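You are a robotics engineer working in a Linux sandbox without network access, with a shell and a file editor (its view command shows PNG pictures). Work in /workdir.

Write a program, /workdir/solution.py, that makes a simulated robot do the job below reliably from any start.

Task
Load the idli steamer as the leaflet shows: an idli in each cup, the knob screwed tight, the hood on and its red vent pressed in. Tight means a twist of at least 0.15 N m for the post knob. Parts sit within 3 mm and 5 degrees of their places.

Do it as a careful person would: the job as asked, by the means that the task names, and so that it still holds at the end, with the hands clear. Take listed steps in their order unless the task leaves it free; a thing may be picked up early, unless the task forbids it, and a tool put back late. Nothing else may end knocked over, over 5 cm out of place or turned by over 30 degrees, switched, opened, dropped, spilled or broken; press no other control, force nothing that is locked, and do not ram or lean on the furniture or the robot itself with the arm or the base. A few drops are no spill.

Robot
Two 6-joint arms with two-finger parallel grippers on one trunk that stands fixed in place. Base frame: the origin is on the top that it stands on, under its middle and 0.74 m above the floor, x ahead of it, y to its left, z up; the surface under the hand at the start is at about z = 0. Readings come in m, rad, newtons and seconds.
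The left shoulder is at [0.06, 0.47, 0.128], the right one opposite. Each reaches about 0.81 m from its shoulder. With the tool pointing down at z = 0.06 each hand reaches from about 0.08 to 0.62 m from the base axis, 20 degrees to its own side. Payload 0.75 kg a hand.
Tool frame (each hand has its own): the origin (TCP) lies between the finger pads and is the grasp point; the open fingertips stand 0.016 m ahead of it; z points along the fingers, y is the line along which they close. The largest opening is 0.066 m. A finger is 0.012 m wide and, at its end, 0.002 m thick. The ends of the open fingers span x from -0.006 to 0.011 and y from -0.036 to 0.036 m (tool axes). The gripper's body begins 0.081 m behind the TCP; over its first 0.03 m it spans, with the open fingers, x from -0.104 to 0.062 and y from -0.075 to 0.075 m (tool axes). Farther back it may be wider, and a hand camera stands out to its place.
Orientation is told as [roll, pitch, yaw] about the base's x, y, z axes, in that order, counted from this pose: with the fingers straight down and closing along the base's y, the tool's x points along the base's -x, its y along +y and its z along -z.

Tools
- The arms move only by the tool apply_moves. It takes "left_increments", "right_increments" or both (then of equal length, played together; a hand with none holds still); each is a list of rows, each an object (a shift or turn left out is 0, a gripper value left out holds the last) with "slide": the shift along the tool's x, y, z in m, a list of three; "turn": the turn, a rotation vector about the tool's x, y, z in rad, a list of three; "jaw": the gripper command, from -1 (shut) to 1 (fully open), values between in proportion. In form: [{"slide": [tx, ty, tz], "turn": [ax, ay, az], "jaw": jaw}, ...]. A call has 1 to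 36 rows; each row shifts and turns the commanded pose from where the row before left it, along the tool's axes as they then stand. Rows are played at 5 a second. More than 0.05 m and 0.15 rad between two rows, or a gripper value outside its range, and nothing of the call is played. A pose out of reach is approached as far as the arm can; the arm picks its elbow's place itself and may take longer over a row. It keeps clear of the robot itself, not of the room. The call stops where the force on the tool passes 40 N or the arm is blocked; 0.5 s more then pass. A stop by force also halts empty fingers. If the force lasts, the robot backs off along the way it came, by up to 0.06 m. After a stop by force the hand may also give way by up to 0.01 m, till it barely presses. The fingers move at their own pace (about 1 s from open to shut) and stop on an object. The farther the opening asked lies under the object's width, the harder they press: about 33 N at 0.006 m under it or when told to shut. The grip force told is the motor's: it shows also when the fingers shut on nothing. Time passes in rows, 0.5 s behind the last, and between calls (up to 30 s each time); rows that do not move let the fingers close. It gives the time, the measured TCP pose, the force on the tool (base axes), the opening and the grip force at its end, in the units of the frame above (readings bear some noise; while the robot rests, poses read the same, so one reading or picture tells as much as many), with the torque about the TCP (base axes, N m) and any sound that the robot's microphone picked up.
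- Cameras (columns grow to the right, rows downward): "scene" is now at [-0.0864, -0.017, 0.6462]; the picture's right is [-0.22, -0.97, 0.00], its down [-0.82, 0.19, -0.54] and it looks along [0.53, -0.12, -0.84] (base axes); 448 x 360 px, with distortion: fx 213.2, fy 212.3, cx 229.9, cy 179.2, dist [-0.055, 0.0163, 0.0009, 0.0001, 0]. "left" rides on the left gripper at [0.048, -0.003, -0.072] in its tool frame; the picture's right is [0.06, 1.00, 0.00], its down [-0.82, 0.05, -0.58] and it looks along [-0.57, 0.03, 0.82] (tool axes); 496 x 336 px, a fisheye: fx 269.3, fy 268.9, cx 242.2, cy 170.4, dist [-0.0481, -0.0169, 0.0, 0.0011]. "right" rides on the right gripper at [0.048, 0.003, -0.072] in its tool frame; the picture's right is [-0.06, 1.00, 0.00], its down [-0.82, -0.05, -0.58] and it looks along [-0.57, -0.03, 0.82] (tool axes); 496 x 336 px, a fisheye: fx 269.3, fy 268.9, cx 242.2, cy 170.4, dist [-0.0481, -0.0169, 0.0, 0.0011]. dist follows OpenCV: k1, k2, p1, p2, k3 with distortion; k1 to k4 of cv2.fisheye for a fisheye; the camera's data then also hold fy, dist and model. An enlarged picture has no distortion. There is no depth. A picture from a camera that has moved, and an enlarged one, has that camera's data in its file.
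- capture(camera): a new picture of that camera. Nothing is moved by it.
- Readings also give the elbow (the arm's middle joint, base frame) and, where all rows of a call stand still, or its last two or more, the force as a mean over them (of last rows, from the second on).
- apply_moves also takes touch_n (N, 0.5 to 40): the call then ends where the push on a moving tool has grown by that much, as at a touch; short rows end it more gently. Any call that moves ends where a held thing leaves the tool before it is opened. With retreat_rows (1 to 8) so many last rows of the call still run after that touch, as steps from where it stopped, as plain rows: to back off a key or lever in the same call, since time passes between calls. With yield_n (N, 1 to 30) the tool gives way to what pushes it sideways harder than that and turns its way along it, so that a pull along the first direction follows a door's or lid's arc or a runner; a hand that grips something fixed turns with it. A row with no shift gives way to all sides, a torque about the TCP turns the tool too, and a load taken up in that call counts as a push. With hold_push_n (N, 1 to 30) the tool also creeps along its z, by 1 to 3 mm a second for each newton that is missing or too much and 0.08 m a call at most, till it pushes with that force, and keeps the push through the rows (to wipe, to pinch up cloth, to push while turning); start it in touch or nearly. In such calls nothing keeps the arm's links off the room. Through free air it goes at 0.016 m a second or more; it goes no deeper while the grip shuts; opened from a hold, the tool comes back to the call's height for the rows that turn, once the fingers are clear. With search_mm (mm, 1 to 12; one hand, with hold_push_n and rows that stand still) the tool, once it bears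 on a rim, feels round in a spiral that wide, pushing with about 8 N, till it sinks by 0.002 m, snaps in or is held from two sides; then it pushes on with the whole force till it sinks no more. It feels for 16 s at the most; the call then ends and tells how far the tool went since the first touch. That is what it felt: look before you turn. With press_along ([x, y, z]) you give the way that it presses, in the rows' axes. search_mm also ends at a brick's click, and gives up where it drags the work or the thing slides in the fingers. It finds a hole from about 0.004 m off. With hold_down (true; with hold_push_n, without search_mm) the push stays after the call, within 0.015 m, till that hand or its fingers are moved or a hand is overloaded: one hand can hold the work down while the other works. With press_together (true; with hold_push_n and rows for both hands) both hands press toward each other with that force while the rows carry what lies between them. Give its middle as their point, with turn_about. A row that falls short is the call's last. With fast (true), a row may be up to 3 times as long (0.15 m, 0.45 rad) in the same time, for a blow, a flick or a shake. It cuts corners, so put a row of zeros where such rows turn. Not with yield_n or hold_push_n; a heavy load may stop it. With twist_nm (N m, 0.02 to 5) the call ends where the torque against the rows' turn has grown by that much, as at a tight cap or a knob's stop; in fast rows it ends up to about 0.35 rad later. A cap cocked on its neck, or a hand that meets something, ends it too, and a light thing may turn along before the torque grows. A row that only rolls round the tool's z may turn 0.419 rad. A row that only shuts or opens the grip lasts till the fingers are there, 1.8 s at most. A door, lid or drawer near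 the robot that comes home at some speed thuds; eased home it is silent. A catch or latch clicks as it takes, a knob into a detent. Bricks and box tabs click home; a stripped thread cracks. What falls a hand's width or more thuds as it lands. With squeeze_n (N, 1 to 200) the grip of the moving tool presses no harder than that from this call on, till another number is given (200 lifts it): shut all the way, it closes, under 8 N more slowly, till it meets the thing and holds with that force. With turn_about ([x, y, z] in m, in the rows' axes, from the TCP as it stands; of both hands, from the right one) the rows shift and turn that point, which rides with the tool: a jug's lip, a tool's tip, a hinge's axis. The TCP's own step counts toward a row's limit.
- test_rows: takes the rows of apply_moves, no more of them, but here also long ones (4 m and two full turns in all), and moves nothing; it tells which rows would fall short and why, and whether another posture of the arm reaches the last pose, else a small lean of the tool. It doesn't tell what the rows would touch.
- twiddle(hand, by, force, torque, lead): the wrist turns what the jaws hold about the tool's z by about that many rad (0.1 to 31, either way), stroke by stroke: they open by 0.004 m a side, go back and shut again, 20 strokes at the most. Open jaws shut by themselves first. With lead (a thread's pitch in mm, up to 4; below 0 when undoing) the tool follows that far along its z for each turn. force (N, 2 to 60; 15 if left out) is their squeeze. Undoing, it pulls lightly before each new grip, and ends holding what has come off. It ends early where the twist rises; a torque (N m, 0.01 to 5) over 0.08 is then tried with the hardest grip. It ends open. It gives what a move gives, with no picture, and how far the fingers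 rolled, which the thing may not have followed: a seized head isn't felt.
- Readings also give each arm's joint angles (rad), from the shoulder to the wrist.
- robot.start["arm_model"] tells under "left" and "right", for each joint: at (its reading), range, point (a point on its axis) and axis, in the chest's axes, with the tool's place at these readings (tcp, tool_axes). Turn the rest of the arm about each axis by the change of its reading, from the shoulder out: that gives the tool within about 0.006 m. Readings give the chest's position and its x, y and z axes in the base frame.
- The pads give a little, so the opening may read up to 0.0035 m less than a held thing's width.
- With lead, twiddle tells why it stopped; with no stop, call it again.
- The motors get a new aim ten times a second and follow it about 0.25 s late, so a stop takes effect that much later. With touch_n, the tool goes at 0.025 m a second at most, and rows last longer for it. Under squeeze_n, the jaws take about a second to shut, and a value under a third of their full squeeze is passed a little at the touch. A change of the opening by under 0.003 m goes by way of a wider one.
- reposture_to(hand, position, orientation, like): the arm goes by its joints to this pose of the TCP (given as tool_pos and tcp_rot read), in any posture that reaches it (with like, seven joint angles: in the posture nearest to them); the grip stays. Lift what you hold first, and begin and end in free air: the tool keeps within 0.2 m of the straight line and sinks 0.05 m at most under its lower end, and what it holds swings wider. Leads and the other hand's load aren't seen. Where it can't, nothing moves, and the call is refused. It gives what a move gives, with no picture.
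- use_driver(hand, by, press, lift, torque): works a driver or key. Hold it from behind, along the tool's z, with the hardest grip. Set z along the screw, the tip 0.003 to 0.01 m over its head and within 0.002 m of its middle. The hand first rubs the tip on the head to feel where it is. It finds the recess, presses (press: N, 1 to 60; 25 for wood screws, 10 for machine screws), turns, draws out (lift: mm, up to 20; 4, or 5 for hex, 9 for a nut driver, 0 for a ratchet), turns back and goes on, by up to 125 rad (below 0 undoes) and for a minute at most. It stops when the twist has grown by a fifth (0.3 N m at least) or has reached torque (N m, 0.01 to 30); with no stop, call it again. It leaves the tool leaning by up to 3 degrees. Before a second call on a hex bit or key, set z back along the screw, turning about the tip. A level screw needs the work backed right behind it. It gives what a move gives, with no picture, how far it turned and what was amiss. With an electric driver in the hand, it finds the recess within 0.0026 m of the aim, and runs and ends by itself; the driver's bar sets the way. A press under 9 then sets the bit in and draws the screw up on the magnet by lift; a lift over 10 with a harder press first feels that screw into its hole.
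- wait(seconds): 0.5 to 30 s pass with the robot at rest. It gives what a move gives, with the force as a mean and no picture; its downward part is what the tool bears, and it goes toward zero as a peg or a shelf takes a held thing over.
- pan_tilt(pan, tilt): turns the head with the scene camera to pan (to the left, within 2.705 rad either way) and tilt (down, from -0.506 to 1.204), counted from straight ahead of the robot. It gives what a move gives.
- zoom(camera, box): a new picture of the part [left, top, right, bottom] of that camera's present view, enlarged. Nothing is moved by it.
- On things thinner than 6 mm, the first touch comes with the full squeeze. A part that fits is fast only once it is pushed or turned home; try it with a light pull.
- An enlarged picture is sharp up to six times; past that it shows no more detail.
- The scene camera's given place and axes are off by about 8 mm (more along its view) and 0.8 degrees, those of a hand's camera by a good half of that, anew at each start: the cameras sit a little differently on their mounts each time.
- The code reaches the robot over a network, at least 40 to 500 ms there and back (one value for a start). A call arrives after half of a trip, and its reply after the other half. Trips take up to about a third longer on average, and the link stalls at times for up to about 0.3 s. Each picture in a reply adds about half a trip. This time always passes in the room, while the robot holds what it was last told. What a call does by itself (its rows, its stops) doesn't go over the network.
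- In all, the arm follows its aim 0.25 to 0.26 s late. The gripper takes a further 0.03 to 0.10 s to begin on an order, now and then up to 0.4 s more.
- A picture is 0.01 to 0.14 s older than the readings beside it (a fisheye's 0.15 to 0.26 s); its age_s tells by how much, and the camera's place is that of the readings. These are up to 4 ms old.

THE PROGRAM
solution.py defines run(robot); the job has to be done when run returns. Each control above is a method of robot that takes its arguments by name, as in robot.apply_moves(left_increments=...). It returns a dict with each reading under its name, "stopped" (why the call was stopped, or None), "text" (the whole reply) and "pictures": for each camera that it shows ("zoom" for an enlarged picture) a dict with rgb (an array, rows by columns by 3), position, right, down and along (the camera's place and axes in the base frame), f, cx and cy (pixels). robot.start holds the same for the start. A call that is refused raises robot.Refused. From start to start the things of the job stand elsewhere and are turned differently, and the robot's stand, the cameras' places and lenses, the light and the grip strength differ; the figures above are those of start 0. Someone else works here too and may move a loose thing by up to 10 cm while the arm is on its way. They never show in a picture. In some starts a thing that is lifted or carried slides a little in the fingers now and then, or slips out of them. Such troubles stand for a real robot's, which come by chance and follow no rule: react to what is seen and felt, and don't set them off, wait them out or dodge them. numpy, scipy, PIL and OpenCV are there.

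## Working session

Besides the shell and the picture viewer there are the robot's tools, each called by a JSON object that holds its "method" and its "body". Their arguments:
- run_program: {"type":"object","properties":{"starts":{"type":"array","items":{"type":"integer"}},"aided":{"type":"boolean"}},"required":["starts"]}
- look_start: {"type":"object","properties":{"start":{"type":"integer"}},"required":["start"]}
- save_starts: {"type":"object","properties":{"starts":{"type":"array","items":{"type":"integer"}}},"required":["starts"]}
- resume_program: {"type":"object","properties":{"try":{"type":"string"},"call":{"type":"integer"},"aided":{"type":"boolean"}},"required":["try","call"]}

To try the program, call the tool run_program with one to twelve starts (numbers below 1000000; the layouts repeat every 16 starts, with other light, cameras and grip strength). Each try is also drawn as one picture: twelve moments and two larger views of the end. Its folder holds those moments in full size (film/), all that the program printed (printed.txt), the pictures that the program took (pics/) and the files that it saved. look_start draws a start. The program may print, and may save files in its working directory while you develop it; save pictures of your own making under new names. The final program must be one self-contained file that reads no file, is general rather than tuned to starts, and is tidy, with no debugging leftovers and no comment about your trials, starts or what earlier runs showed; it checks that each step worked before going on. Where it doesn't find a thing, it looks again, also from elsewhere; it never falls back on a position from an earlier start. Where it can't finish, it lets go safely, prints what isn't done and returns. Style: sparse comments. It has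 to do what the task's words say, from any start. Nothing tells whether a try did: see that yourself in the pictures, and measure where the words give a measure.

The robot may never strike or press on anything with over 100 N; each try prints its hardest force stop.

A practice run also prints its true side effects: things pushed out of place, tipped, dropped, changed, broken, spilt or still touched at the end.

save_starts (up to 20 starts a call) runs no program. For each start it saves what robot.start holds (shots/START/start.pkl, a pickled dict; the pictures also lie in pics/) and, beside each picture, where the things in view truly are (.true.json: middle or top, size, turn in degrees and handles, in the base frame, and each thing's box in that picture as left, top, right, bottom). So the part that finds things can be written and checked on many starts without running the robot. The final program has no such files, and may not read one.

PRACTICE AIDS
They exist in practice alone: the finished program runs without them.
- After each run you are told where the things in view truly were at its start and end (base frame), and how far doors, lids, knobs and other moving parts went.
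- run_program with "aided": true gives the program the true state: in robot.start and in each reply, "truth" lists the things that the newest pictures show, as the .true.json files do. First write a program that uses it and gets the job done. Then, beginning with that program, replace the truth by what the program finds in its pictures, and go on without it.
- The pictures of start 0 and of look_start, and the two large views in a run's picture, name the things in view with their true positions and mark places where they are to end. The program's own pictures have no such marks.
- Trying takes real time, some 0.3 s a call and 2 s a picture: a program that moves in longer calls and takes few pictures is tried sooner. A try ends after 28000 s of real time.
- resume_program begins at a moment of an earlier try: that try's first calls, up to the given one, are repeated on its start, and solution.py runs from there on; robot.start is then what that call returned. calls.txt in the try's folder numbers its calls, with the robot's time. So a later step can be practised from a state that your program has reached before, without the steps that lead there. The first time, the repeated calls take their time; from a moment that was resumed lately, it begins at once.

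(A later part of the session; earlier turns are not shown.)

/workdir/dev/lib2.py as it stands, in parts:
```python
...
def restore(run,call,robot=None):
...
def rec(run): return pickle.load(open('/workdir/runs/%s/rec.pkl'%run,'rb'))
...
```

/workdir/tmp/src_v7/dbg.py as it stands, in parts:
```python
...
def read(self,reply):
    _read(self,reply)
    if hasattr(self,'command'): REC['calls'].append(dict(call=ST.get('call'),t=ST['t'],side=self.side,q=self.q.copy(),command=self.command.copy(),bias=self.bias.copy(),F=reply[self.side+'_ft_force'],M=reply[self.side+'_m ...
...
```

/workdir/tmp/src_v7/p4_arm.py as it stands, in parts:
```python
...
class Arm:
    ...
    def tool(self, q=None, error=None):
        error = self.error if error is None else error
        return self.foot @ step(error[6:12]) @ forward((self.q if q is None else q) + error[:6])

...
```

```bash
cd /workdir; cat src/dbg.py | head -140; grep -h "## " runs/03[0-4]_start*/dbg.txt | grep -v "None stops so far" | sed -E 's/^ *[0-9.]+ +//; s/row [0-9]+/row N/; s/[0-9]+ N/N N/' | cut -c1-110 | sort | uniq -c | sort -rn | head -20
```

```text
# ==== dev instrumentation (not in the final file)
import time, traceback, functools, os
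LOG=open('dbg.txt','w'); ST=dict(t=0,depth=0,n=0,truth=[],job=None,t0=time.time())
np.set_printoptions(linewidth=220,suppress=True,precision=1)
def log(*a): print('%6.1f'%ST['t'],' '*ST['depth'],*a,file=LOG,flush=True)
def show(cam,fits=(),g=.75):
    im=(255*(np.clip(cam.rgb[...,::-1],0,255)/255.)**g).astype(np.uint8)
    for f in fits:
        for c,X,n,goal,w,rim in f.marks:
            if c is not cam: continue
            uv=cam.project(put(f.T,X))
            for u,r,k in zip(uv,((uv-goal)*n).sum(1),w):
                cv2.circle(im,tuple(int(x) for x in u*8),9,(255,0,255) if k==0 else (255,255,0) if abs(r)<1.5 else (0,0,255),-1,cv2.LINE_AA,3)
    return im
import pickle
REC=dict(calls=[],fits=[],truth=[])
_read=Arm.read
def read(self,reply):
    _read(self,reply)
    if hasattr(self,'command'): REC['calls'].append(dict(call=ST.get('call'),t=ST['t'],side=self.side,q=self.q.copy(),command=self.command.copy(),bias=self.bias.copy(),F=reply[self.side+'_ft_force'],M=reply[self.side+'_moment'],width=self.width,load=self.load and self.load.kind.name,who=[f.name for f in traceback.extract_stack() if f.name!='g'][-7:-1]))
Arm.read=read
_picture=Arm.picture
def picture(self,points=None):
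    cam=_picture(self,points); cam.meta=dict(call=ST.get('call'),last=ST.get('last'),side=self.side,tool=self.tool(),width=self.width,pose=cam.pose); return cam
Arm.picture=picture
_fit=Fit.__init__
def fit_init(self,cams,shape,T,*a,**k):
    _fit(self,cams,shape,T,*a,**k)
    import sys
    who=sys._getframe(1).f_code.co_name
    fr=sys._getframe(1)
    while who in ('<listcomp>','<genexpr>','best_of','fitted'): fr=fr.f_back; who=fr.f_code.co_name
    if who in ('toppled','detect','study','find_post','find_fingers') or ST.get('quiet'): return
    ST['n']+=1; name='f%03d_%s'%(ST['n'],who.strip('<>'))
    os.makedirs('fits',exist_ok=True); cv2.imwrite('fits/%s.jpg'%name,show(cams[0],[self]))
    d=gap(inv(T)@self.T)
    REC['fits'].append(dict(name=name,meta=getattr(cams[0],'meta',None),kind=([x.name for x in (DISH,MOULD,CAKE,KNOB,VENT,HOOD) if x.shape is shape]+['post'])[0],guess=T,T=self.T,share=self.share))
    log(name,shape.colour,'share %.2f/%.2f n %d'%(self.share,self.strength,self.count),'at',self.T[:3,3]*1000,'moved',(self.T-T)[:3,3]*1000,'lean %.1f turned %.1f'%(np.degrees(lean(self.T)),np.degrees(d[5])))
Fit.__init__=fit_init
def name_of(a):
    return a.kind.name+str((a.place*1000).round()) if isinstance(a,Thing) else a.side if isinstance(a,Arm) else str((a[:3,3]*1000).round(1)) if getattr(a,'shape',0)==(4,4) else ''
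def traced(cls,name,after=None):
    f=getattr(cls,name)
    @functools.wraps(f)
    def g(self,*a,**k):
        if after is None: log('>',name,*[name_of(x) for x in a])
        ST['depth']+=1
        try: r=f(self,*a,**k)
        except Trouble as e:
            if not getattr(e,'seen',0): log('!! TROUBLE',e); e.seen=1
            raise
        finally: ST['depth']-=1
        if after: log(name,after(self,r,*a,**k))
        return r
    setattr(cls,name,g)
def force(arm): return 'F %s w %.1f'%(np.array(arm.reply[arm.side+'_ft_force']),arm.width*1000)
def off(arm,T): return 'off %s %s'%((arm.tool()@arm.grip-T)[:3,3]*1000,np.degrees(gap(arm.tool()@arm.grip@inv(T))[3:]))
def pose(T): return 'at %s yaw %.0f tilt %.0f'%(T[:3,3]*1000,np.degrees(np.arctan2(-T[0,1],T[1,1])),np.degrees(np.arctan2(-T[2,0],-T[2,2])))
for n in [n for c in (Job,Hands) for n in vars(c) if n in 'stack_mould fill_cup check_tier set_knob screw_knob put_hood press_vent recover take relay set_down inspect thread put_aside push search_mould stand_up draw_steamer'.split()]+['calibrate','survey']: traced(Job,n)
traced(Job,'aim',lambda s,r,arm,T,*a,**k: off(arm,T)+' '+force(arm))
traced(Job,'lower',lambda s,r,arm,T,*a,**k: 'to %.1f '%(T[2,3]*1000)+off(arm,T)+' '+force(arm))
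traced(Job,'go',lambda s,r,arm,T,*a,**k: arm.side+' '+pose(T)+' off %s'%((arm.tool()-T)[:3,3]*1000))
traced(Job,'look_at_load',lambda s,r,arm,*a,**k: 'slid %.1f middle in tool %s rot %s '%(r*1000,put(arm.grip,arm.load.kind.middle)*1000,np.degrees(np.arctan2(arm.grip[:2,2],-arm.grip[2,2])))+force(arm))
def tr(*names): return str([(t['centre'],t['yaw'])+((t['tilt'],) if t['tilt'] else ()) for n in names for t in ST['truth'] if t['name']==n])
def wrist(a): return 'q6 %.2f Mz %.2f '%(a.q[5],a.reply[a.side+'_moment'][2])+force(a)+' tcp %s '%(a.tool()[:3,3]*1000)+tr('steamer dish','post knob')
traced(Arm,'press',lambda s,r,*a,**k: '%s '%a+wrist(s))
traced(Arm,'roll',lambda s,r,*a,**k: wrist(s))
traced(Job,'toppled',lambda s,r,t: '%s lean %.0f az %.0f at %s '%(r,np.degrees(lean(t.T)),np.degrees(np.arctan2(t.T[1,2],t.T[0,2])),put(t.T,t.kind.middle)*1000)+tr('post knob' if t.kind is KNOB else 'steam vent'))
def rel():
    d=[t for t in ST['truth'] if t['name']=='steamer dish']
    return d and str([((t['yaw']-d[0]['yaw']+60)%120-60,t['tilt']) for t in sorted(ST['truth'],key=lambda t:t['centre'][2]) if t['name']=='idli mould' and t['centre'][2]>.03])
_inspect=Job.inspect
def inspect(self):
    r=_inspect(self); d=self.one(DISH)
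    log('  steamer',d.place*1000,'yaw %.1f'%np.degrees(wrap(heading(d.T)-np.pi/2,THIRD)),'top askew',[round(float(np.degrees(wrap(heading(t.T)-heading(d.T),THIRD))),1) for t in self.tiers[-1:]],'true',tr('steamer dish'),rel()); return r
Job.inspect=inspect
_detect=Job.detect
def detect(self,cam,kind,middle,half,count):
    r=_detect(self,cam,kind,middle,half,count)
    if kind is DISH or len(r)<count-1: log('  detect',kind.name,len(r),'of',count,[(f.T[:2,3]*1000,round(f.share,2)) for f in r[:1]])
    return r
Job.detect=detect
traced(Job,'tour',lambda s,r,arm,v: 'gain %s head %s'%(arm.gain*100,s.head_gain*100))
KINDS={k.name:k for k in (DISH,MOULD,CAKE,KNOB,VENT,HOOD)}
class Saver(pickle.Pickler):
    def persistent_id(s,o): return o.name if isinstance(o,Kind) else 'robot' if isinstance(o,Spy) else 'class '+o.__name__ if isinstance(o,type) and o in (Job,Arm,Thing,Cam) else None
def snapshot(job):
    n=ST.get('call',0); os.makedirs('snap',exist_ok=True); log('snapshot',n)
    Saver(open('snap/%d.pkl'%n,'wb')).dump((job,job.robot.start,ST['t']))
def restore(robot,run,call):
    class Loader(pickle.Unpickler):
        def persistent_load(s,p): return robot if p=='robot' else globals()[p[6:]] if p.startswith('class ') else KINDS[p]
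    job,robot.start,ST['t']=Loader(open('/workdir/runs/%s/snap/%d.pkl'%(run,call),'rb')).load(); ST['call']=call
    for t in job.things: t.fallen=getattr(t,'fallen',False)
    job.head_gain=getattr(job,'head_gain',1); job.credit=getattr(job,'credit',.03)
    for a in job.arms: a.gain=getattr(a,'gain',np.ones(3))
    return job
_attempt=Job.attempt
def attempt(self,action,*a):
    snapshot(self)
    def loud():
        try: action(*a)
        except Trouble: raise
        except Exception: log('!! EXC',traceback.format_exc()); raise
    loud.__name__=action.__name__
    return _attempt(self,loud)
Job.attempt=attempt
class Spy:
    def __init__(s,r): s.r=r; s.start=r.start; s.Refused=r.Refused
    def __getattr__(s,name):
        f=getattr(s.r,name)
        def g(**k):
            r=f(**k); ST['t']=r.get('time_s',ST['t'])
            if r.get('truth'): ST['truth']=r['truth']
            extra=[l for l in r['text'].split('\n') if not l.startswith(('left_','right_','time_s','chest','head pan'))] if name not in('capture','zoom','pan_tilt') else []
            extra=[l for l in extra if not l.startswith('Played')]
            ST['call']=ST.get('call',0)+1; ST['last']=name
            extra=[l for l in extra if l.strip() and not l.startswith(('stopped: no','truth')) and 'joints allow' not in l]
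            if extra or r.get('stopped'): log('  ##',name,r.get('stopped'),'|'.join(extra)[:300])
            if r.get('truth'): REC['truth'].append((ST['call'],r['truth']))
            return r
        return g
_run=run
def run(robot):
    try: DEV(Spy(robot))
    except Exception: log(traceback.format_exc()); print('EXC',traceback.format_exc()[-300:])
    try: log('TRUTH',tr('steamer dish','idli mould','idli','post knob','steamer hood','steam vent'))
    except Exception: pass
    pickle.dump(REC,open('rec.pkl','wb'))
    log('end; real %.0f s'%(time.time()-ST['t0']))
DEV=_run
     19 ## apply_moves stopped in row N (right hand): the torque grew by the amount asked; the commanded pose is now t
     19 ## apply_moves None heard: snap
      4 ## apply_moves stopped in row N (right hand): the held thing left the tool; the commanded pose is now the meas
      3 ## apply_moves stopped in row N (right hand): the force on the tool passed its limit at N N (the readings are 
```

```bash
cd /workdir; cat src/p2_shapes.py | sed -n 60,141p; for s in 219 1015 1022; do grep -n "TROUBLE" runs/034_start$s/dbg.txt | cut -c1-150; done
```

```text
COLLAR, HUB, STUD_TOP, LEDGE = 19.8, 42, 156.6, 21.5
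CUPS = -42.9 * circle(3)
CUP_FLOOR, CUP_RIM = 2.6, 10.4


def dish_shape(post):
    s = Shape('green').lathe([(0, 0), (82.8, 0), (88.8, 30), (86, 30), (85, 21), (80.2, 21), (79.1, 5.2), (13, 5.2),
                              (13, 19.1), (0, 19.1)], [1, 2, 5, 6, 7, 8], [7])
    s.lathe([(0, 144.5), (4.05, 144.5), (4.05, STUD_TOP - 1.2), (3.05, STUD_TOP), (0, STUD_TOP)], [2, 3], [1, 2])
    corners = np.vstack([put(turn('z', k * 2 * np.pi / 3), [[7.75, -1.41, 0], [7.75, 1.41, 0]]) for k in range(3)])
    foot, neck, top = corners + [0, 0, COLLAR], corners + [0, 0, 133], corners * .56 + [0, 0, 144.5]
    side, taper = (unit(np.cross(np.roll(a, -1, 0) - a, b - a)) for a, b in ((foot, neck), (neck, top)))
    for k in range(6 if post else 0):
        s.line(foot[k], neck[k], side[k - 1], side[k], 24)
        s.line(neck[k], top[k], taper[k - 1], taper[k], 6)
        if k % 2:
            s.line(neck[k], neck[(k + 1) % 6], side[k], taper[k], 6)
    s.solids.append(lambda X: (X[..., 2] > 0) & (X[..., 2] < 144.5) & (
        X @ side.T < (side * corners).sum(1) * np.interp(X[..., 2:], [133, 144.5], [1, .56])).all(-1))
    return s


def mould_shape():
    s, hub, plate, cup, floor, z = Shape('orange'), 14.36, 63.9, 30.85, 14.8, CUP_RIM

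    def from_cup(X):
        return np.min([np.hypot(X[..., 0] - c[0], X[..., 1] - c[1]) for c in CUPS], 0)

    s.lathe([(0, 0), (hub, 0), (hub, z), (hub, HUB), (0, HUB)], [3], [2])
    s.lathe([(plate, z - 2), (plate, z), (hub, z), (hub, HUB)], [1, 2], keep=lambda X: from_cup(X) > cup + 1, solid=False)
    bowl = [(0, 0), (floor, 0), (cup, z - 1.5), (cup, z), (cup - 1, z), (floor, CUP_FLOOR), (0, CUP_FLOOR)]
    for c in CUPS:
        s.lathe(bowl, [3], at=c, keep=lambda X: norm(X[:, :2]) > plate + 1, solid=False)
        s.lathe(bowl, [5], at=c, solid=False)
    hole = 11 * circle(3)
    for k in range(3):
        s.line(hole[k - 1] + [0, 0, HUB], hole[k] + [0, 0, HUB], [0, 0, 1], -hole[k - 1] - hole[k], 14)
    s.solids.append(lambda X: ((norm(X[..., :2]) < plate) | (from_cup(X) < cup))
                    & (np.abs(X[..., 2] + 1.5 - np.interp(from_cup(X), [floor, cup], [CUP_FLOOR, z])) < 1.4))
    return s


def fingers_shape(width):
    s, eye = Shape('dark'), np.array([48, 0, -72])
    a, b, c = np.array([[8, .08, 16], [-2, .1, 16.13], [8, 1.51, 16]]) + [0, width / MM / 2, 0]
    for p, q, out, n in ((a, b, [0, -1, 0], 12), (b, b + [-8.3, 2.5, -24], [0, -1, 0], 14),
                         (c, c + [5.2, 9.6, -24], [1, 0, 0], 14), (a, c, [1, 0, 1], 3)):
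        for mirror in np.array([[1, 1, 1], [1, -1, 1]]):
            view = unit(eye - p * mirror)
            across = unit(np.cross(view, (q - p) * mirror))
            across *= np.sign(across @ (out * mirror))
            s.line(p * mirror, q * mirror, across + view, across - view, n)
    return s


class Kind:
    """rings (radius, height) outline the part for a search and columns (x, y, radius, top) for clearance.

    It is gripped where it is width wide, at that height, depth ahead of the TCP.
    """

    def __init__(self, name, shape, rings, blur, columns, width=0, height=0, depth=0):
        self.name, self.shape = name, shape
        self.rings, self.blur, self.columns = np.array(rings) * MM, blur * MM, np.array(columns) * MM
        self.width, self.depth, self.middle = width * MM, depth * MM, np.array([0, 0, height * MM])
        self.hull = np.vstack([circle(24) * r + [0, 0, z] for r, z in self.rings])


DISH = Kind('dish', dish_shape(post=False), [(82.8, 0), (89, 30)], 5, [(0, 0, 89, 27), (0, 0, 7.5, 140), (0, 0, 4.2, STUD_TOP)], height=30)
MOULD = Kind('mould', mould_shape(), [(68, 10)], 8, [(0, 0, 64, 7), (0, 0, 14.4, HUB)] + [(x, y, 31, 7) for x, y, _ in CUPS], 28.7, 31, 6)
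CAKE = Kind('idli', Shape('white').lathe([(0, 0), (12, 0), (25.9, 8.6), (26.5, 14.8), (25.2, 16.9), (12, 21.4), (0, 22.4)], [2, 3, 4], [2]),
            [(25.9, 8.6), (14, 21.5), (25.2, 16.9), (26.5, 14.8)], 2.5, [(0, 0, 26.5, 15), (0, 0, 18, 22)], 53, 14.3, 12)
KNOB = Kind('knob', Shape('green', glossy=True).lathe([(0, 12), (4.5, 12), (4.5, 0), (14, 0), (14, 19.5), (11.5, 22), (0, 22)], [2, 3, 4, 5], [3, 4]),
            [(14, 0), (14, 19.5), (11.5, 22)], 2.5, [(0, 0, 14, 22)], 28, 12, 10)
VENT = Kind('vent', Shape('red', glossy=True).lathe([(0, 0), (4.75, 0), (5.75, 1.5), (5.75, 9.7), (12.95, 9.7), (12.95, 21.7),
                                                     (10.95, 23.7), (0, 23.7)], [1, 4, 5, 6], [2, 4, 5]),
            [(13, 9.7), (13, 21.7), (11, 23.7)], 2.5, [(0, 0, 13, 24)], 26, 17, 12)
HOOD = Kind('hood', Shape('green', glossy=True).lathe([(6, 158.3), (14.95, 158.3), (14.95, 176), (7.3, 176), (6, 174.7)], [1, 2, 3, 4], [1]),
            [(15, 159), (15, 176)], 2.5, [(0, 0, 84, 137), (0, 0, 73, 149), (0, 0, 62, 157), (0, 0, 15, 176)], 30, 169.5, 9)
POST = dish_shape(post=True)
GLASS = Shape('clear').lathe([(0, 0), (84.5, 0), (82, 135), (61, 158), (0, 158)], [1, 2, 3], [1, 2])

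25:  77.9   !! TROUBLE something was moved while the cameras were checked
536: 972.9   !! TROUBLE the hood does not sit in the dish
462: 989.5    !! TROUBLE the fingers did not get round the hood
51: 116.3    !! TROUBLE the mould is not where it was
350: 571.0    !! TROUBLE the right arm was stopped: stopped in row 8 (right hand): the held thing left the tool; the commanded pose is now the measure
355: 572.5    !! TROUBLE the idli is not in the fingers
```

```bash
cd /workdir; sed -n 515,575p runs/034_start219/dbg.txt | grep -v "f[0-9]*_look_at_load" | cut -c1-190; echo; sed -n 445,490p runs/034_start1015/dbg.txt | grep -v "f[0-9]*_look_at_load"| cut -c1-190
```

```text
 931.2    go right at [ 323.2 -105.5  245. ] yaw 54 tilt -5 off [-4.9 -1.7  4.7]
 931.2    f194_sight orange share 0.74/0.74 n 153 at [ 322.  -106.5  104.6] moved [ 0.8  1.7 -0. ] lean 0.3 turned -2.6
 931.2    f195_sight green share 0.88/0.88 n 50 at [ 321.9 -106.9   -0.4] moved [-0.2 -0.2 -1.2] lean 0.0 turned 0.0
 931.2     steamer [ 321.9 -106.9   -0.4] yaw 31.0 top askew [-4.6] true [([0.325, -0.113, 0.079], -93.0)] [(-1.0, 0), (-1.0, 0), (-1.0, 0)]
 931.2   > take right hood[458.  57.   0.]  
 934.6    go right at [431.4  21.7 222.4] yaw 53 tilt 40 off [-3.4  3.3  1.9]
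 934.6    f196_sight green share 0.97/0.97 n 100 at [457.1  57.3   0.6] moved [-1.  -0.   0.6] lean 0.2 turned -0.0
 945.0    look_at_load slid 1.2 middle in tool [0.6 0.1 7.8] rot [-39.6  -0.2] F [-5.3 -7.2 -3. ] w 30.0
 949.8   go right at [ 319.3 -110.5  372. ] yaw 53 tilt 40 off [ 3.   0.  -5.8]
 949.8   look_at_load slid 0.1 middle in tool [0.6 0.1 7.8] rot [-39.6  -0.1] F [2.4 3.9 2. ] w 30.0
 958.4    look_at_load slid 0.0 middle in tool [0.6 0.1 7.8] rot [-39.6  -0.1] F [-2.  -2.  -1.8] w 30.0
 958.4   aim off [-0.5 -0.  -0.5] [0.1 0.2 0.2] F [-2.  -2.  -1.8] w 30.0
 958.4   > thread right [ 321.9 -106.9   21.1]   
 966.7     look_at_load slid 0.1 middle in tool [0.6 0.1 7.8] rot [-39.5  -0.1] F [-0.8 -1.5 -2.3] w 30.0
 966.7    aim off [ 1.3 -0.4 -0. ] [ 0.1 -0.   0.2] F [-0.8 -1.5 -2.3] w 30.0
 968.8    lower to 20.1 off [2.9 2.  3.9] [ 0.5 -0.4  0.1] F [-0.8 -0.7  3.6] w 30.0
 972.9   f201_sight green share 0.93/0.93 n 100 at [ 323.1 -105.9   24.5] moved [-1.7 -1.   0.5] lean 0.5 turned -0.0
 972.9   !! TROUBLE the hood does not sit in the dish
 972.9  snapshot 571
 972.9  > recover
 975.9   > survey
 979.7    go right at [ 300. -470.  300.] yaw -0 tilt -0 off [ 4.3 -4.  -1.3]
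 979.7      detect dish 1 of 1 [(array([ 325.5, -108.2]), np.float64(0.66))]
 979.7  snapshot 580
 979.7  > put_hood
 979.7   > survey
 979.7      detect dish 1 of 1 [(array([ 325.2, -108.3]), np.float64(0.59))]
 979.7   > take right hood[ 323. -106.   24.]  
 985.6    go right at [ 295.8 -143.3  246.4] yaw 54 tilt 41 off [-3.7 -1.3  0.9]
 985.6    f202_sight green share 0.96/0.96 n 100 at [ 323.4 -106.1   22.8] moved [ 0.3 -0.3 -1.7] lean 0.4 turned 0.0
 994.9    look_at_load slid 0.9 middle in tool [0.5 0.1 8.2] rot [-39.9  -0.1] F [ 1.   0.3 -2.9] w 29.3
 997.8   go right at [ 319.1 -110.9  372.2] yaw 54 tilt 40 off [-0.6 -1.1  2.1]
 997.8   look_at_load slid 0.1 middle in tool [0.5 0.  8.3] rot [-40.  -0.] F [-1.   0.9 -1.9] w 29.4
1003.5    look_at_load slid 0.0 middle in tool [0.5 0.1 8.3] rot [-40.  -0.] F [-1.4 -0.8 -0.3] w 29.4
1003.5   aim off [-0.5  0.2  0.5] [-0.1 -0.   0.4] F [-1.4 -0.8 -0.3] w 29.4
1003.5   > thread right [ 321.9 -106.9   21.1]   
1011.9     look_at_load slid 0.0 middle in tool [0.5 0.1 8.3] rot [-39.9  -0. ] F [-0.4 -0.2 -1.1] w 29.4
1011.9    aim off [-1.3 -0.3 -1. ] [-0.4 -0.   0.1] F [-0.4 -0.2 -1.1] w 29.4
1013.6    lower to 20.1 off [2.8 2.7 3.8] [ 0.4 -0.4  0.1] F [ 1.3 -1.8  5.6] w 29.3
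1018.0   f207_sight green share 0.93/0.93 n 100 at [ 322.7 -106.3   22.7] moved [-2.  -2.1 -1.3] lean 0.3 turned -0.0
1018.0  snapshot 614
1018.0  > press_vent
1018.0   > take right vent[  92. -230.    0.]  
1023.1    go right at [  75.7 -217.4   75.3] yaw -38 tilt 20 off [4.1 1.3 1.7]
1023.1    f208_sight red share 0.96/0.96 n 68 at [  92.  -230.8   -0.3] moved [-0.6  0.9 -0.3] lean 0.3 turned 0.0
1033.8    look_at_load slid 2.4 middle in tool [ 0.9  0.2 10.5] rot [-22.6   0. ] F [ 0.4 -1.1 -2.9] w 24.6
1039.2   go right at [ 320.7 -109.8  255.7] yaw 54 tilt 23 off [-2.7  3.1 -0.2]
1039.2   look_at_load slid 0.2 middle in tool [ 0.9  0.1 10.7] rot [-22.5  -0.1] F [-3.3 -4.2 -3.1] w 24.6
1039.2   f211_sight green share 0.84/0.83 n 100 at [ 324.9 -104.7   22.9] moved [2.4 2.3 0.2] lean 1.1 turned -0.0
1039.2   > thread right [ 322.4 -106.8  189.2]   

 949.5   roll q6 -2.52 Mz 0.30 F [1.5 0.3 5.9] w 27.3 tcp [ 318.5 -110.2  169.5] [([0.322, -0.112, 0.079], -90.0), ([0.322, -0.112, 0.157], -78.0)]
 950.5   roll q6 -2.50 Mz 0.33 F [3.4 2.2 8.1] w 27.3 tcp [ 318.6 -110.2  169.4] [([0.322, -0.112, 0.079], -90.0), ([0.322, -0.112, 0.157], -79.0)]
 951.8   press 0 q6 -2.49 Mz -0.04 F [-0.8  1.2 -2.1] w 27.3 tcp [ 318.5 -110.2  169.4] [([0.322, -0.112, 0.079], -90.0), ([0.322, -0.112, 0.157], -80.0)]
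 955.3  snapshot 513
 955.3  > put_hood
 955.3   > survey
 963.3    go right at [ 300. -470.  300.] yaw -0 tilt -0 off [ 2.5 -1.7  2.9]
 963.3      detect dish 1 of 1 [(array([ 322.1, -109.6]), np.float64(0.67))]
 963.3   > inspect
 970.0    go right at [ 322.1 -107.   244.5] yaw 54 tilt -5 off [-6.2 -1.6  5.6]
 970.0    f166_sight orange share 0.80/0.80 n 169 at [ 321.1 -108.7  104.7] moved [1.  1.  0.5] lean 2.4 turned -0.8
 970.0    f167_sight orange share 0.78/0.78 n 169 at [ 320.8 -108.5  104.2] moved [ 2.2 -2.3 -0. ] lean 0.3 turned -1.0
 970.0    f168_sight green share 0.87/0.87 n 53 at [ 320.9 -108.8   -0.5] moved [-1.2  0.9 -1.3] lean 0.0 turned 0.0
 970.0     steamer [ 320.9 -108.8   -0.5] yaw 30.5 top askew [-0.8] true [([0.322, -0.112, 0.079], -90.0)] [(-1.0, 0), (-1.0, 0), (-1.0, 0)]
 970.0   > take right hood[458.  54.   0.]  
 973.9    go right at [432.1  17.9 222.4] yaw 55 tilt 40 off [-3.2  3.3 -0.7]
 973.9    f169_sight green share 0.97/0.97 n 100 at [456.9  53.8   0.4] moved [-1.  -0.6  0.4] lean 0.1 turned -0.0
 989.5    !! TROUBLE the fingers did not get round the hood
 989.5  snapshot 535
 989.5  > recover
 993.4   > survey
 998.5    go right at [ 300. -470.  300.] yaw -0 tilt -0 off [ 4.  -4.  -3.6]
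 998.5      detect dish 1 of 1 [(array([ 322.6, -109.6]), np.float64(0.65))]
 998.5  snapshot 544
 998.5  > put_hood
 998.5   > survey
 998.5      detect dish 1 of 1 [(array([ 322.1, -109.6]), np.float64(0.63))]
 998.5   > inspect
1008.2    go right at [ 321.9 -105.1  243.7] yaw 54 tilt -5 off [-5.4 -1.   3.3]
1008.2    f170_sight orange share 0.77/0.77 n 194 at [ 320.9 -108.9  104.2] moved [ 0.9 -1.   0.9] lean 0.7 turned -0.2
1008.2    f171_sight orange share 0.76/0.76 n 194 at [ 320.9 -108.9  104.3] moved [-0.2  0.7  0.9] lean 0.8 turned -0.2
1008.2    f172_sight green share 0.81/0.81 n 54 at [ 320.7 -109.    -0.6] moved [-0.4  0.1 -1. ] lean 0.0 turned 0.0
1008.2     steamer [ 320.7 -109.    -0.6] yaw 30.5 top askew [-1.0] true [([0.322, -0.112, 0.079], -90.0)] [(-1.0, 0), (-1.0, 0), (-1.0, 0)]
1008.2   > take right hood[454.  50.   0.]  
1013.5    go right at [394.7  46.5 204. ] yaw 3 tilt 60 off [-2.2  1.2 -1.9]
1013.5    f173_sight green share 1.00/1.00 n 97 at [453.3  49.5   0.3] moved [ 0.4 -0.2  0.3] lean 0.1 turned -0.0
1025.9    look_at_load slid 0.9 middle in tool [1.  0.2 8.4] rot [-58.7   0.1] F [-1.2 -3.7 -2.8] w 29.9
1031.3   go right at [ 315.1 -112.5  370.7] yaw 30 tilt 59 off [1.2 2.8 2.6]
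1031.3   look_at_load slid 0.3 middle in tool [1.  0.2 8.6] rot [-58.8   0.1] F [1.6 4.8 1.5] w 29.9
1044.5    look_at_load slid 0.1 middle in tool [1.  0.2 8.6] rot [-58.8   0.1] F [ 0.6 -0.1 -0.7] w 29.9
1044.5   aim off [-0.1  0.8  0.5] [0.2 0.1 0.2] F [ 0.6 -0.1 -0.7] w 29.9
1044.5   > thread right [ 320.7 -109.    20.9]   
```

```bash
cd /workdir; cat dev/k13.py; cat dev/lib2.py | head -60
```

```text
exec(open('/workdir/dev/lib2.py').read())
for run in sys.argv[1:]:
    R=rec(run); last=None
    for c in R['calls']:
        if c['side']=='right' and c['load']=='hood' or last:
            h=truth_at(R,c['call'],'steamer hood'); print(c['call'],c['t'],c['F'],c['M'],round(c['width']*1000,1),c['who'][-5:-1],h and (h[0]['centre'],h[0]['tilt'],h[0]['yaw']))
            last=c['load']=='hood'
            if not last: break
import sys,pickle,time,glob,json,os; sys.path[:0]=['/workdir','/workdir/dev']
exec(''.join(open(f).read() for f in sorted(glob.glob('/workdir/src/p[1-9]*.py'))))
from view import mont
np.set_printoptions(linewidth=200,suppress=True,precision=2)
KINDS={k.name:k for k in (DISH,MOULD,CAKE,KNOB,VENT,HOOD)}
class Dummy:
    class Refused(Exception): pass
def restore(run,call,robot=None):
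    robot=robot or Dummy()
    class Loader(pickle.Unpickler):
        def persistent_load(s,p): return robot if p=='robot' else globals()[p[6:]] if p.startswith('class ') else KINDS[p]
    job,robot.start,t=Loader(open('/workdir/runs/%s/snap/%d.pkl'%(run,call),'rb')).load()
    for t in job.things: t.fallen=getattr(t,'fallen',False)
    job.head_gain=getattr(job,'head_gain',1); job.credit=getattr(job,'credit',.03)
    for a in job.arms: a.gain=getattr(a,'gain',np.ones(3))
    return job
def rec(run): return pickle.load(open('/workdir/runs/%s/rec.pkl'%run,'rb'))
def pic_of(run,call):
    calls=[int(l.split()[0]) for l in open('/workdir/runs/%s/calls.txt'%run) if l.split()[-1] in('capture','zoom')]
    pics=[p for p in sorted(glob.glob('/workdir/runs/%s/pics/*.png'%run)) if '/000_' not in p]
    p=pics[calls.index(call)-len(calls)]
    pic=json.load(open(p[:-4]+'.json')); pic['rgb']=cv2.imread(p)[...,::-1]
    return pic
def load_cam(run,meta):
    cam=Cam(pic_of(run,meta['call']),meta['pose'])
    for finger in finger_hulls(meta['width']): cam.cover(put(meta['tool'],finger))
    return cam
def show(cam,fits=(),up=1,g=.75,blind=True):
    im=(255*(np.clip(cam.rgb[...,::-1],0,255)/255.)**g).astype(np.uint8)
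    if blind: im[cv2.morphologyEx(cam.blind,cv2.MORPH_GRADIENT,np.ones((2,2),np.uint8))>0]=(0,200,255)
    im=cv2.resize(im,None,fx=up,fy=up,interpolation=cv2.INTER_CUBIC)
    for f in fits:
        for c,X,n,goal,w,rim in f.marks:
            if c is not cam: continue
            uv=cam.project(put(f.T,X))
            for u,r,k in zip(uv,((uv-goal)*n).sum(1),w):
                cv2.circle(im,tuple(int(x) for x in ((u+.5)*up-.5)*8),8,(255,0,255) if k==0 else (255,255,0) if abs(r)<1.2 else (0,0,255),-1,cv2.LINE_AA,3)
    return im
def truth_at(R,call,name):
    out=None
    for c,tr in R['truth']:
        if c>call: break
        now=[t for t in tr if t['name']==name]
        if now: out=now
    return out
class Replay:
    """Hands out the pictures of a run from a call on."""
    class Refused(Exception): pass
    def __init__(s,run,call):
        s.run=run; s.calls=[int(l.split()[0]) for l in open('/workdir/runs/%s/calls.txt'%run) if l.split()[-1] in('capture','zoom') and int(l.split()[0])>=call]
    def zoom(s,**k): return dict(pictures=dict(zoom=pic_of(s.run,s.calls.pop(0))))
def overviews(run):
    L=[l.split() for l in open('/workdir/runs/%s/calls.txt'%run)]; z=[l[-1]=='zoom' for l in L]
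    return [int(L[i][0]) for i in range(1,len(L)-5) if all(z[i:i+6]) and not z[i-1]]
```

```bash
cd /workdir; cat > dev/k20.py <<'E'
exec(open('/workdir/dev/lib2.py').read())
run,a,b=sys.argv[1],int(sys.argv[2]),int(sys.argv[3])
R=rec(run); job=restore(run,int(sys.argv[4])); arm=job.right
for c in R['calls']:
    if c['side']=='right' and a<=c['call']<=b:
        T=arm.tool(c['q']); print(c['call'],c['t'],T[:3,3]*1000,'lead',(c['command']-c['q'])*1000,'bias',c['bias']*1000,c['F'],round(c['width']*1000,1),c['who'][-4:-1])
E
python3 dev/k20.py 034_start1015 523 537 513 | cut -c1-230; python3 view.py 2 600 1.3 runs/034_start1015/fits/f169* runs/034_start1015/fits/f173*
```

```text
523 973.9 [428.89  21.24 221.65] lead [  50.25  -63.13 -141.31  -73.2   985.09   97.39] bias [ 3.71  2.92 -7.26 -0.07 -0.31 16.21] [1.8, 1.1, 2.0] 35.6 ['go', 'follow', 'play']
525 975.7 [428.61  20.84 219.47] lead [ -1.88   4.23   2.76 -12.26  -9.61  20.23] bias [  0.95  -0.93  -2.14 -12.69  -4.19  21.41] [-2.4, -2.6, 0.0] 43.6 ['take', 'grasp', 'jaws']
526 977.9 [447.81  42.66 185.72] lead [  -3.86 -114.76   84.83    5.87   38.43   10.46] bias [  0.95  -0.93  -2.14 -12.69  -4.19  21.41] [-3.7, -5.2, -1.6] 43.6 ['slide', 'follow', 'play']
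527 979.2 [454.59  50.16 175.64] lead [  0.26 -37.5   33.5   -4.44  -4.38  13.31] bias [  0.95   1.82  -7.76 -12.94  -0.68  21.54] [-5.9, -5.8, -1.5] 43.6 ['slide', 'follow', 'play']
528 980.3 [454.58  50.32 180.54] lead [ -3.62  -1.24  18.34  -4.83 -25.33  11.03] bias [  0.95   1.82  -7.76 -12.94  -0.68  21.54] [-4.6, -6.4, -1.8] 43.6 ['grasp', 'settle', 'play']
529 981.4 [454.07  51.   177.11] lead [-1.58 -5.78  0.71 -7.71 -4.66 14.36] bias [  0.95   1.82  -1.76 -12.94  -6.17  21.54] [0.0, 0.5, 1.0] 43.6 ['grasp', 'settle', 'play']
530 982.6 [453.49  50.52 177.61] lead [ -4.47  -5.21  21.37   3.98 -19.8    6.99] bias [  0.95   1.82   0.24 -12.94  -6.17  19.54] [-5.4, -6.2, -1.8] 43.6 ['grasp', 'settle', 'play']
531 983.8 [451.69  50.7  175.89] lead [-5.63 -0.67 -2.78 -3.41 -8.32 10.54] bias [ 0.95  1.82  4.39 -7.36 -7.32 19.54] [-1.0, -1.6, 0.3] 43.6 ['grasp', 'settle', 'play']
532 985.0 [452.13  51.49 178.  ] lead [-4.44  1.85  5.73 -3.   -0.27 16.17] bias [ 0.95  1.82  4.39 -6.62 -5.81 18.81] [0.1, 0.9, 1.3] 43.6 ['grasp', 'settle', 'play']
533 986.1 [451.04  52.13 177.29] lead [ -0.65   1.57  -1.4  -23.7   -4.28  22.27] bias [ 0.95  1.82  5.29 -9.79 -5.81 19.07] [0.4, 0.4, 0.5] 43.6 ['grasp', 'settle', 'play']
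534 987.3 [450.25  51.28 175.89] lead [ -5.02   1.95   1.43 -13.89  -0.77  18.7 ] bias [ -1.05   1.82   5.29 -11.01  -3.81  17.07] [-1.4, -0.5, 3.2] 43.6 ['grasp', 'settle', 'play']
535 989.5 [438.98  29.81 194.27] lead [   2.6   114.23 -129.74  -28.79   23.12   37.37] bias [ -3.05   1.82   5.29 -12.31  -3.23  18.15] [5.3, 6.2, 2.0] 43.6 ['slide', 'follow', 'play']
537 993.4 [439.29  30.   194.62] lead [ -7.9  -26.62  11.23  -2.02  -1.93  10.78] bias [ -3.05   1.82   5.29 -12.31  -3.23  18.15] [1.6, 1.5, 0.2] 65.6 ['loud', 'recover', 'jaws']
```

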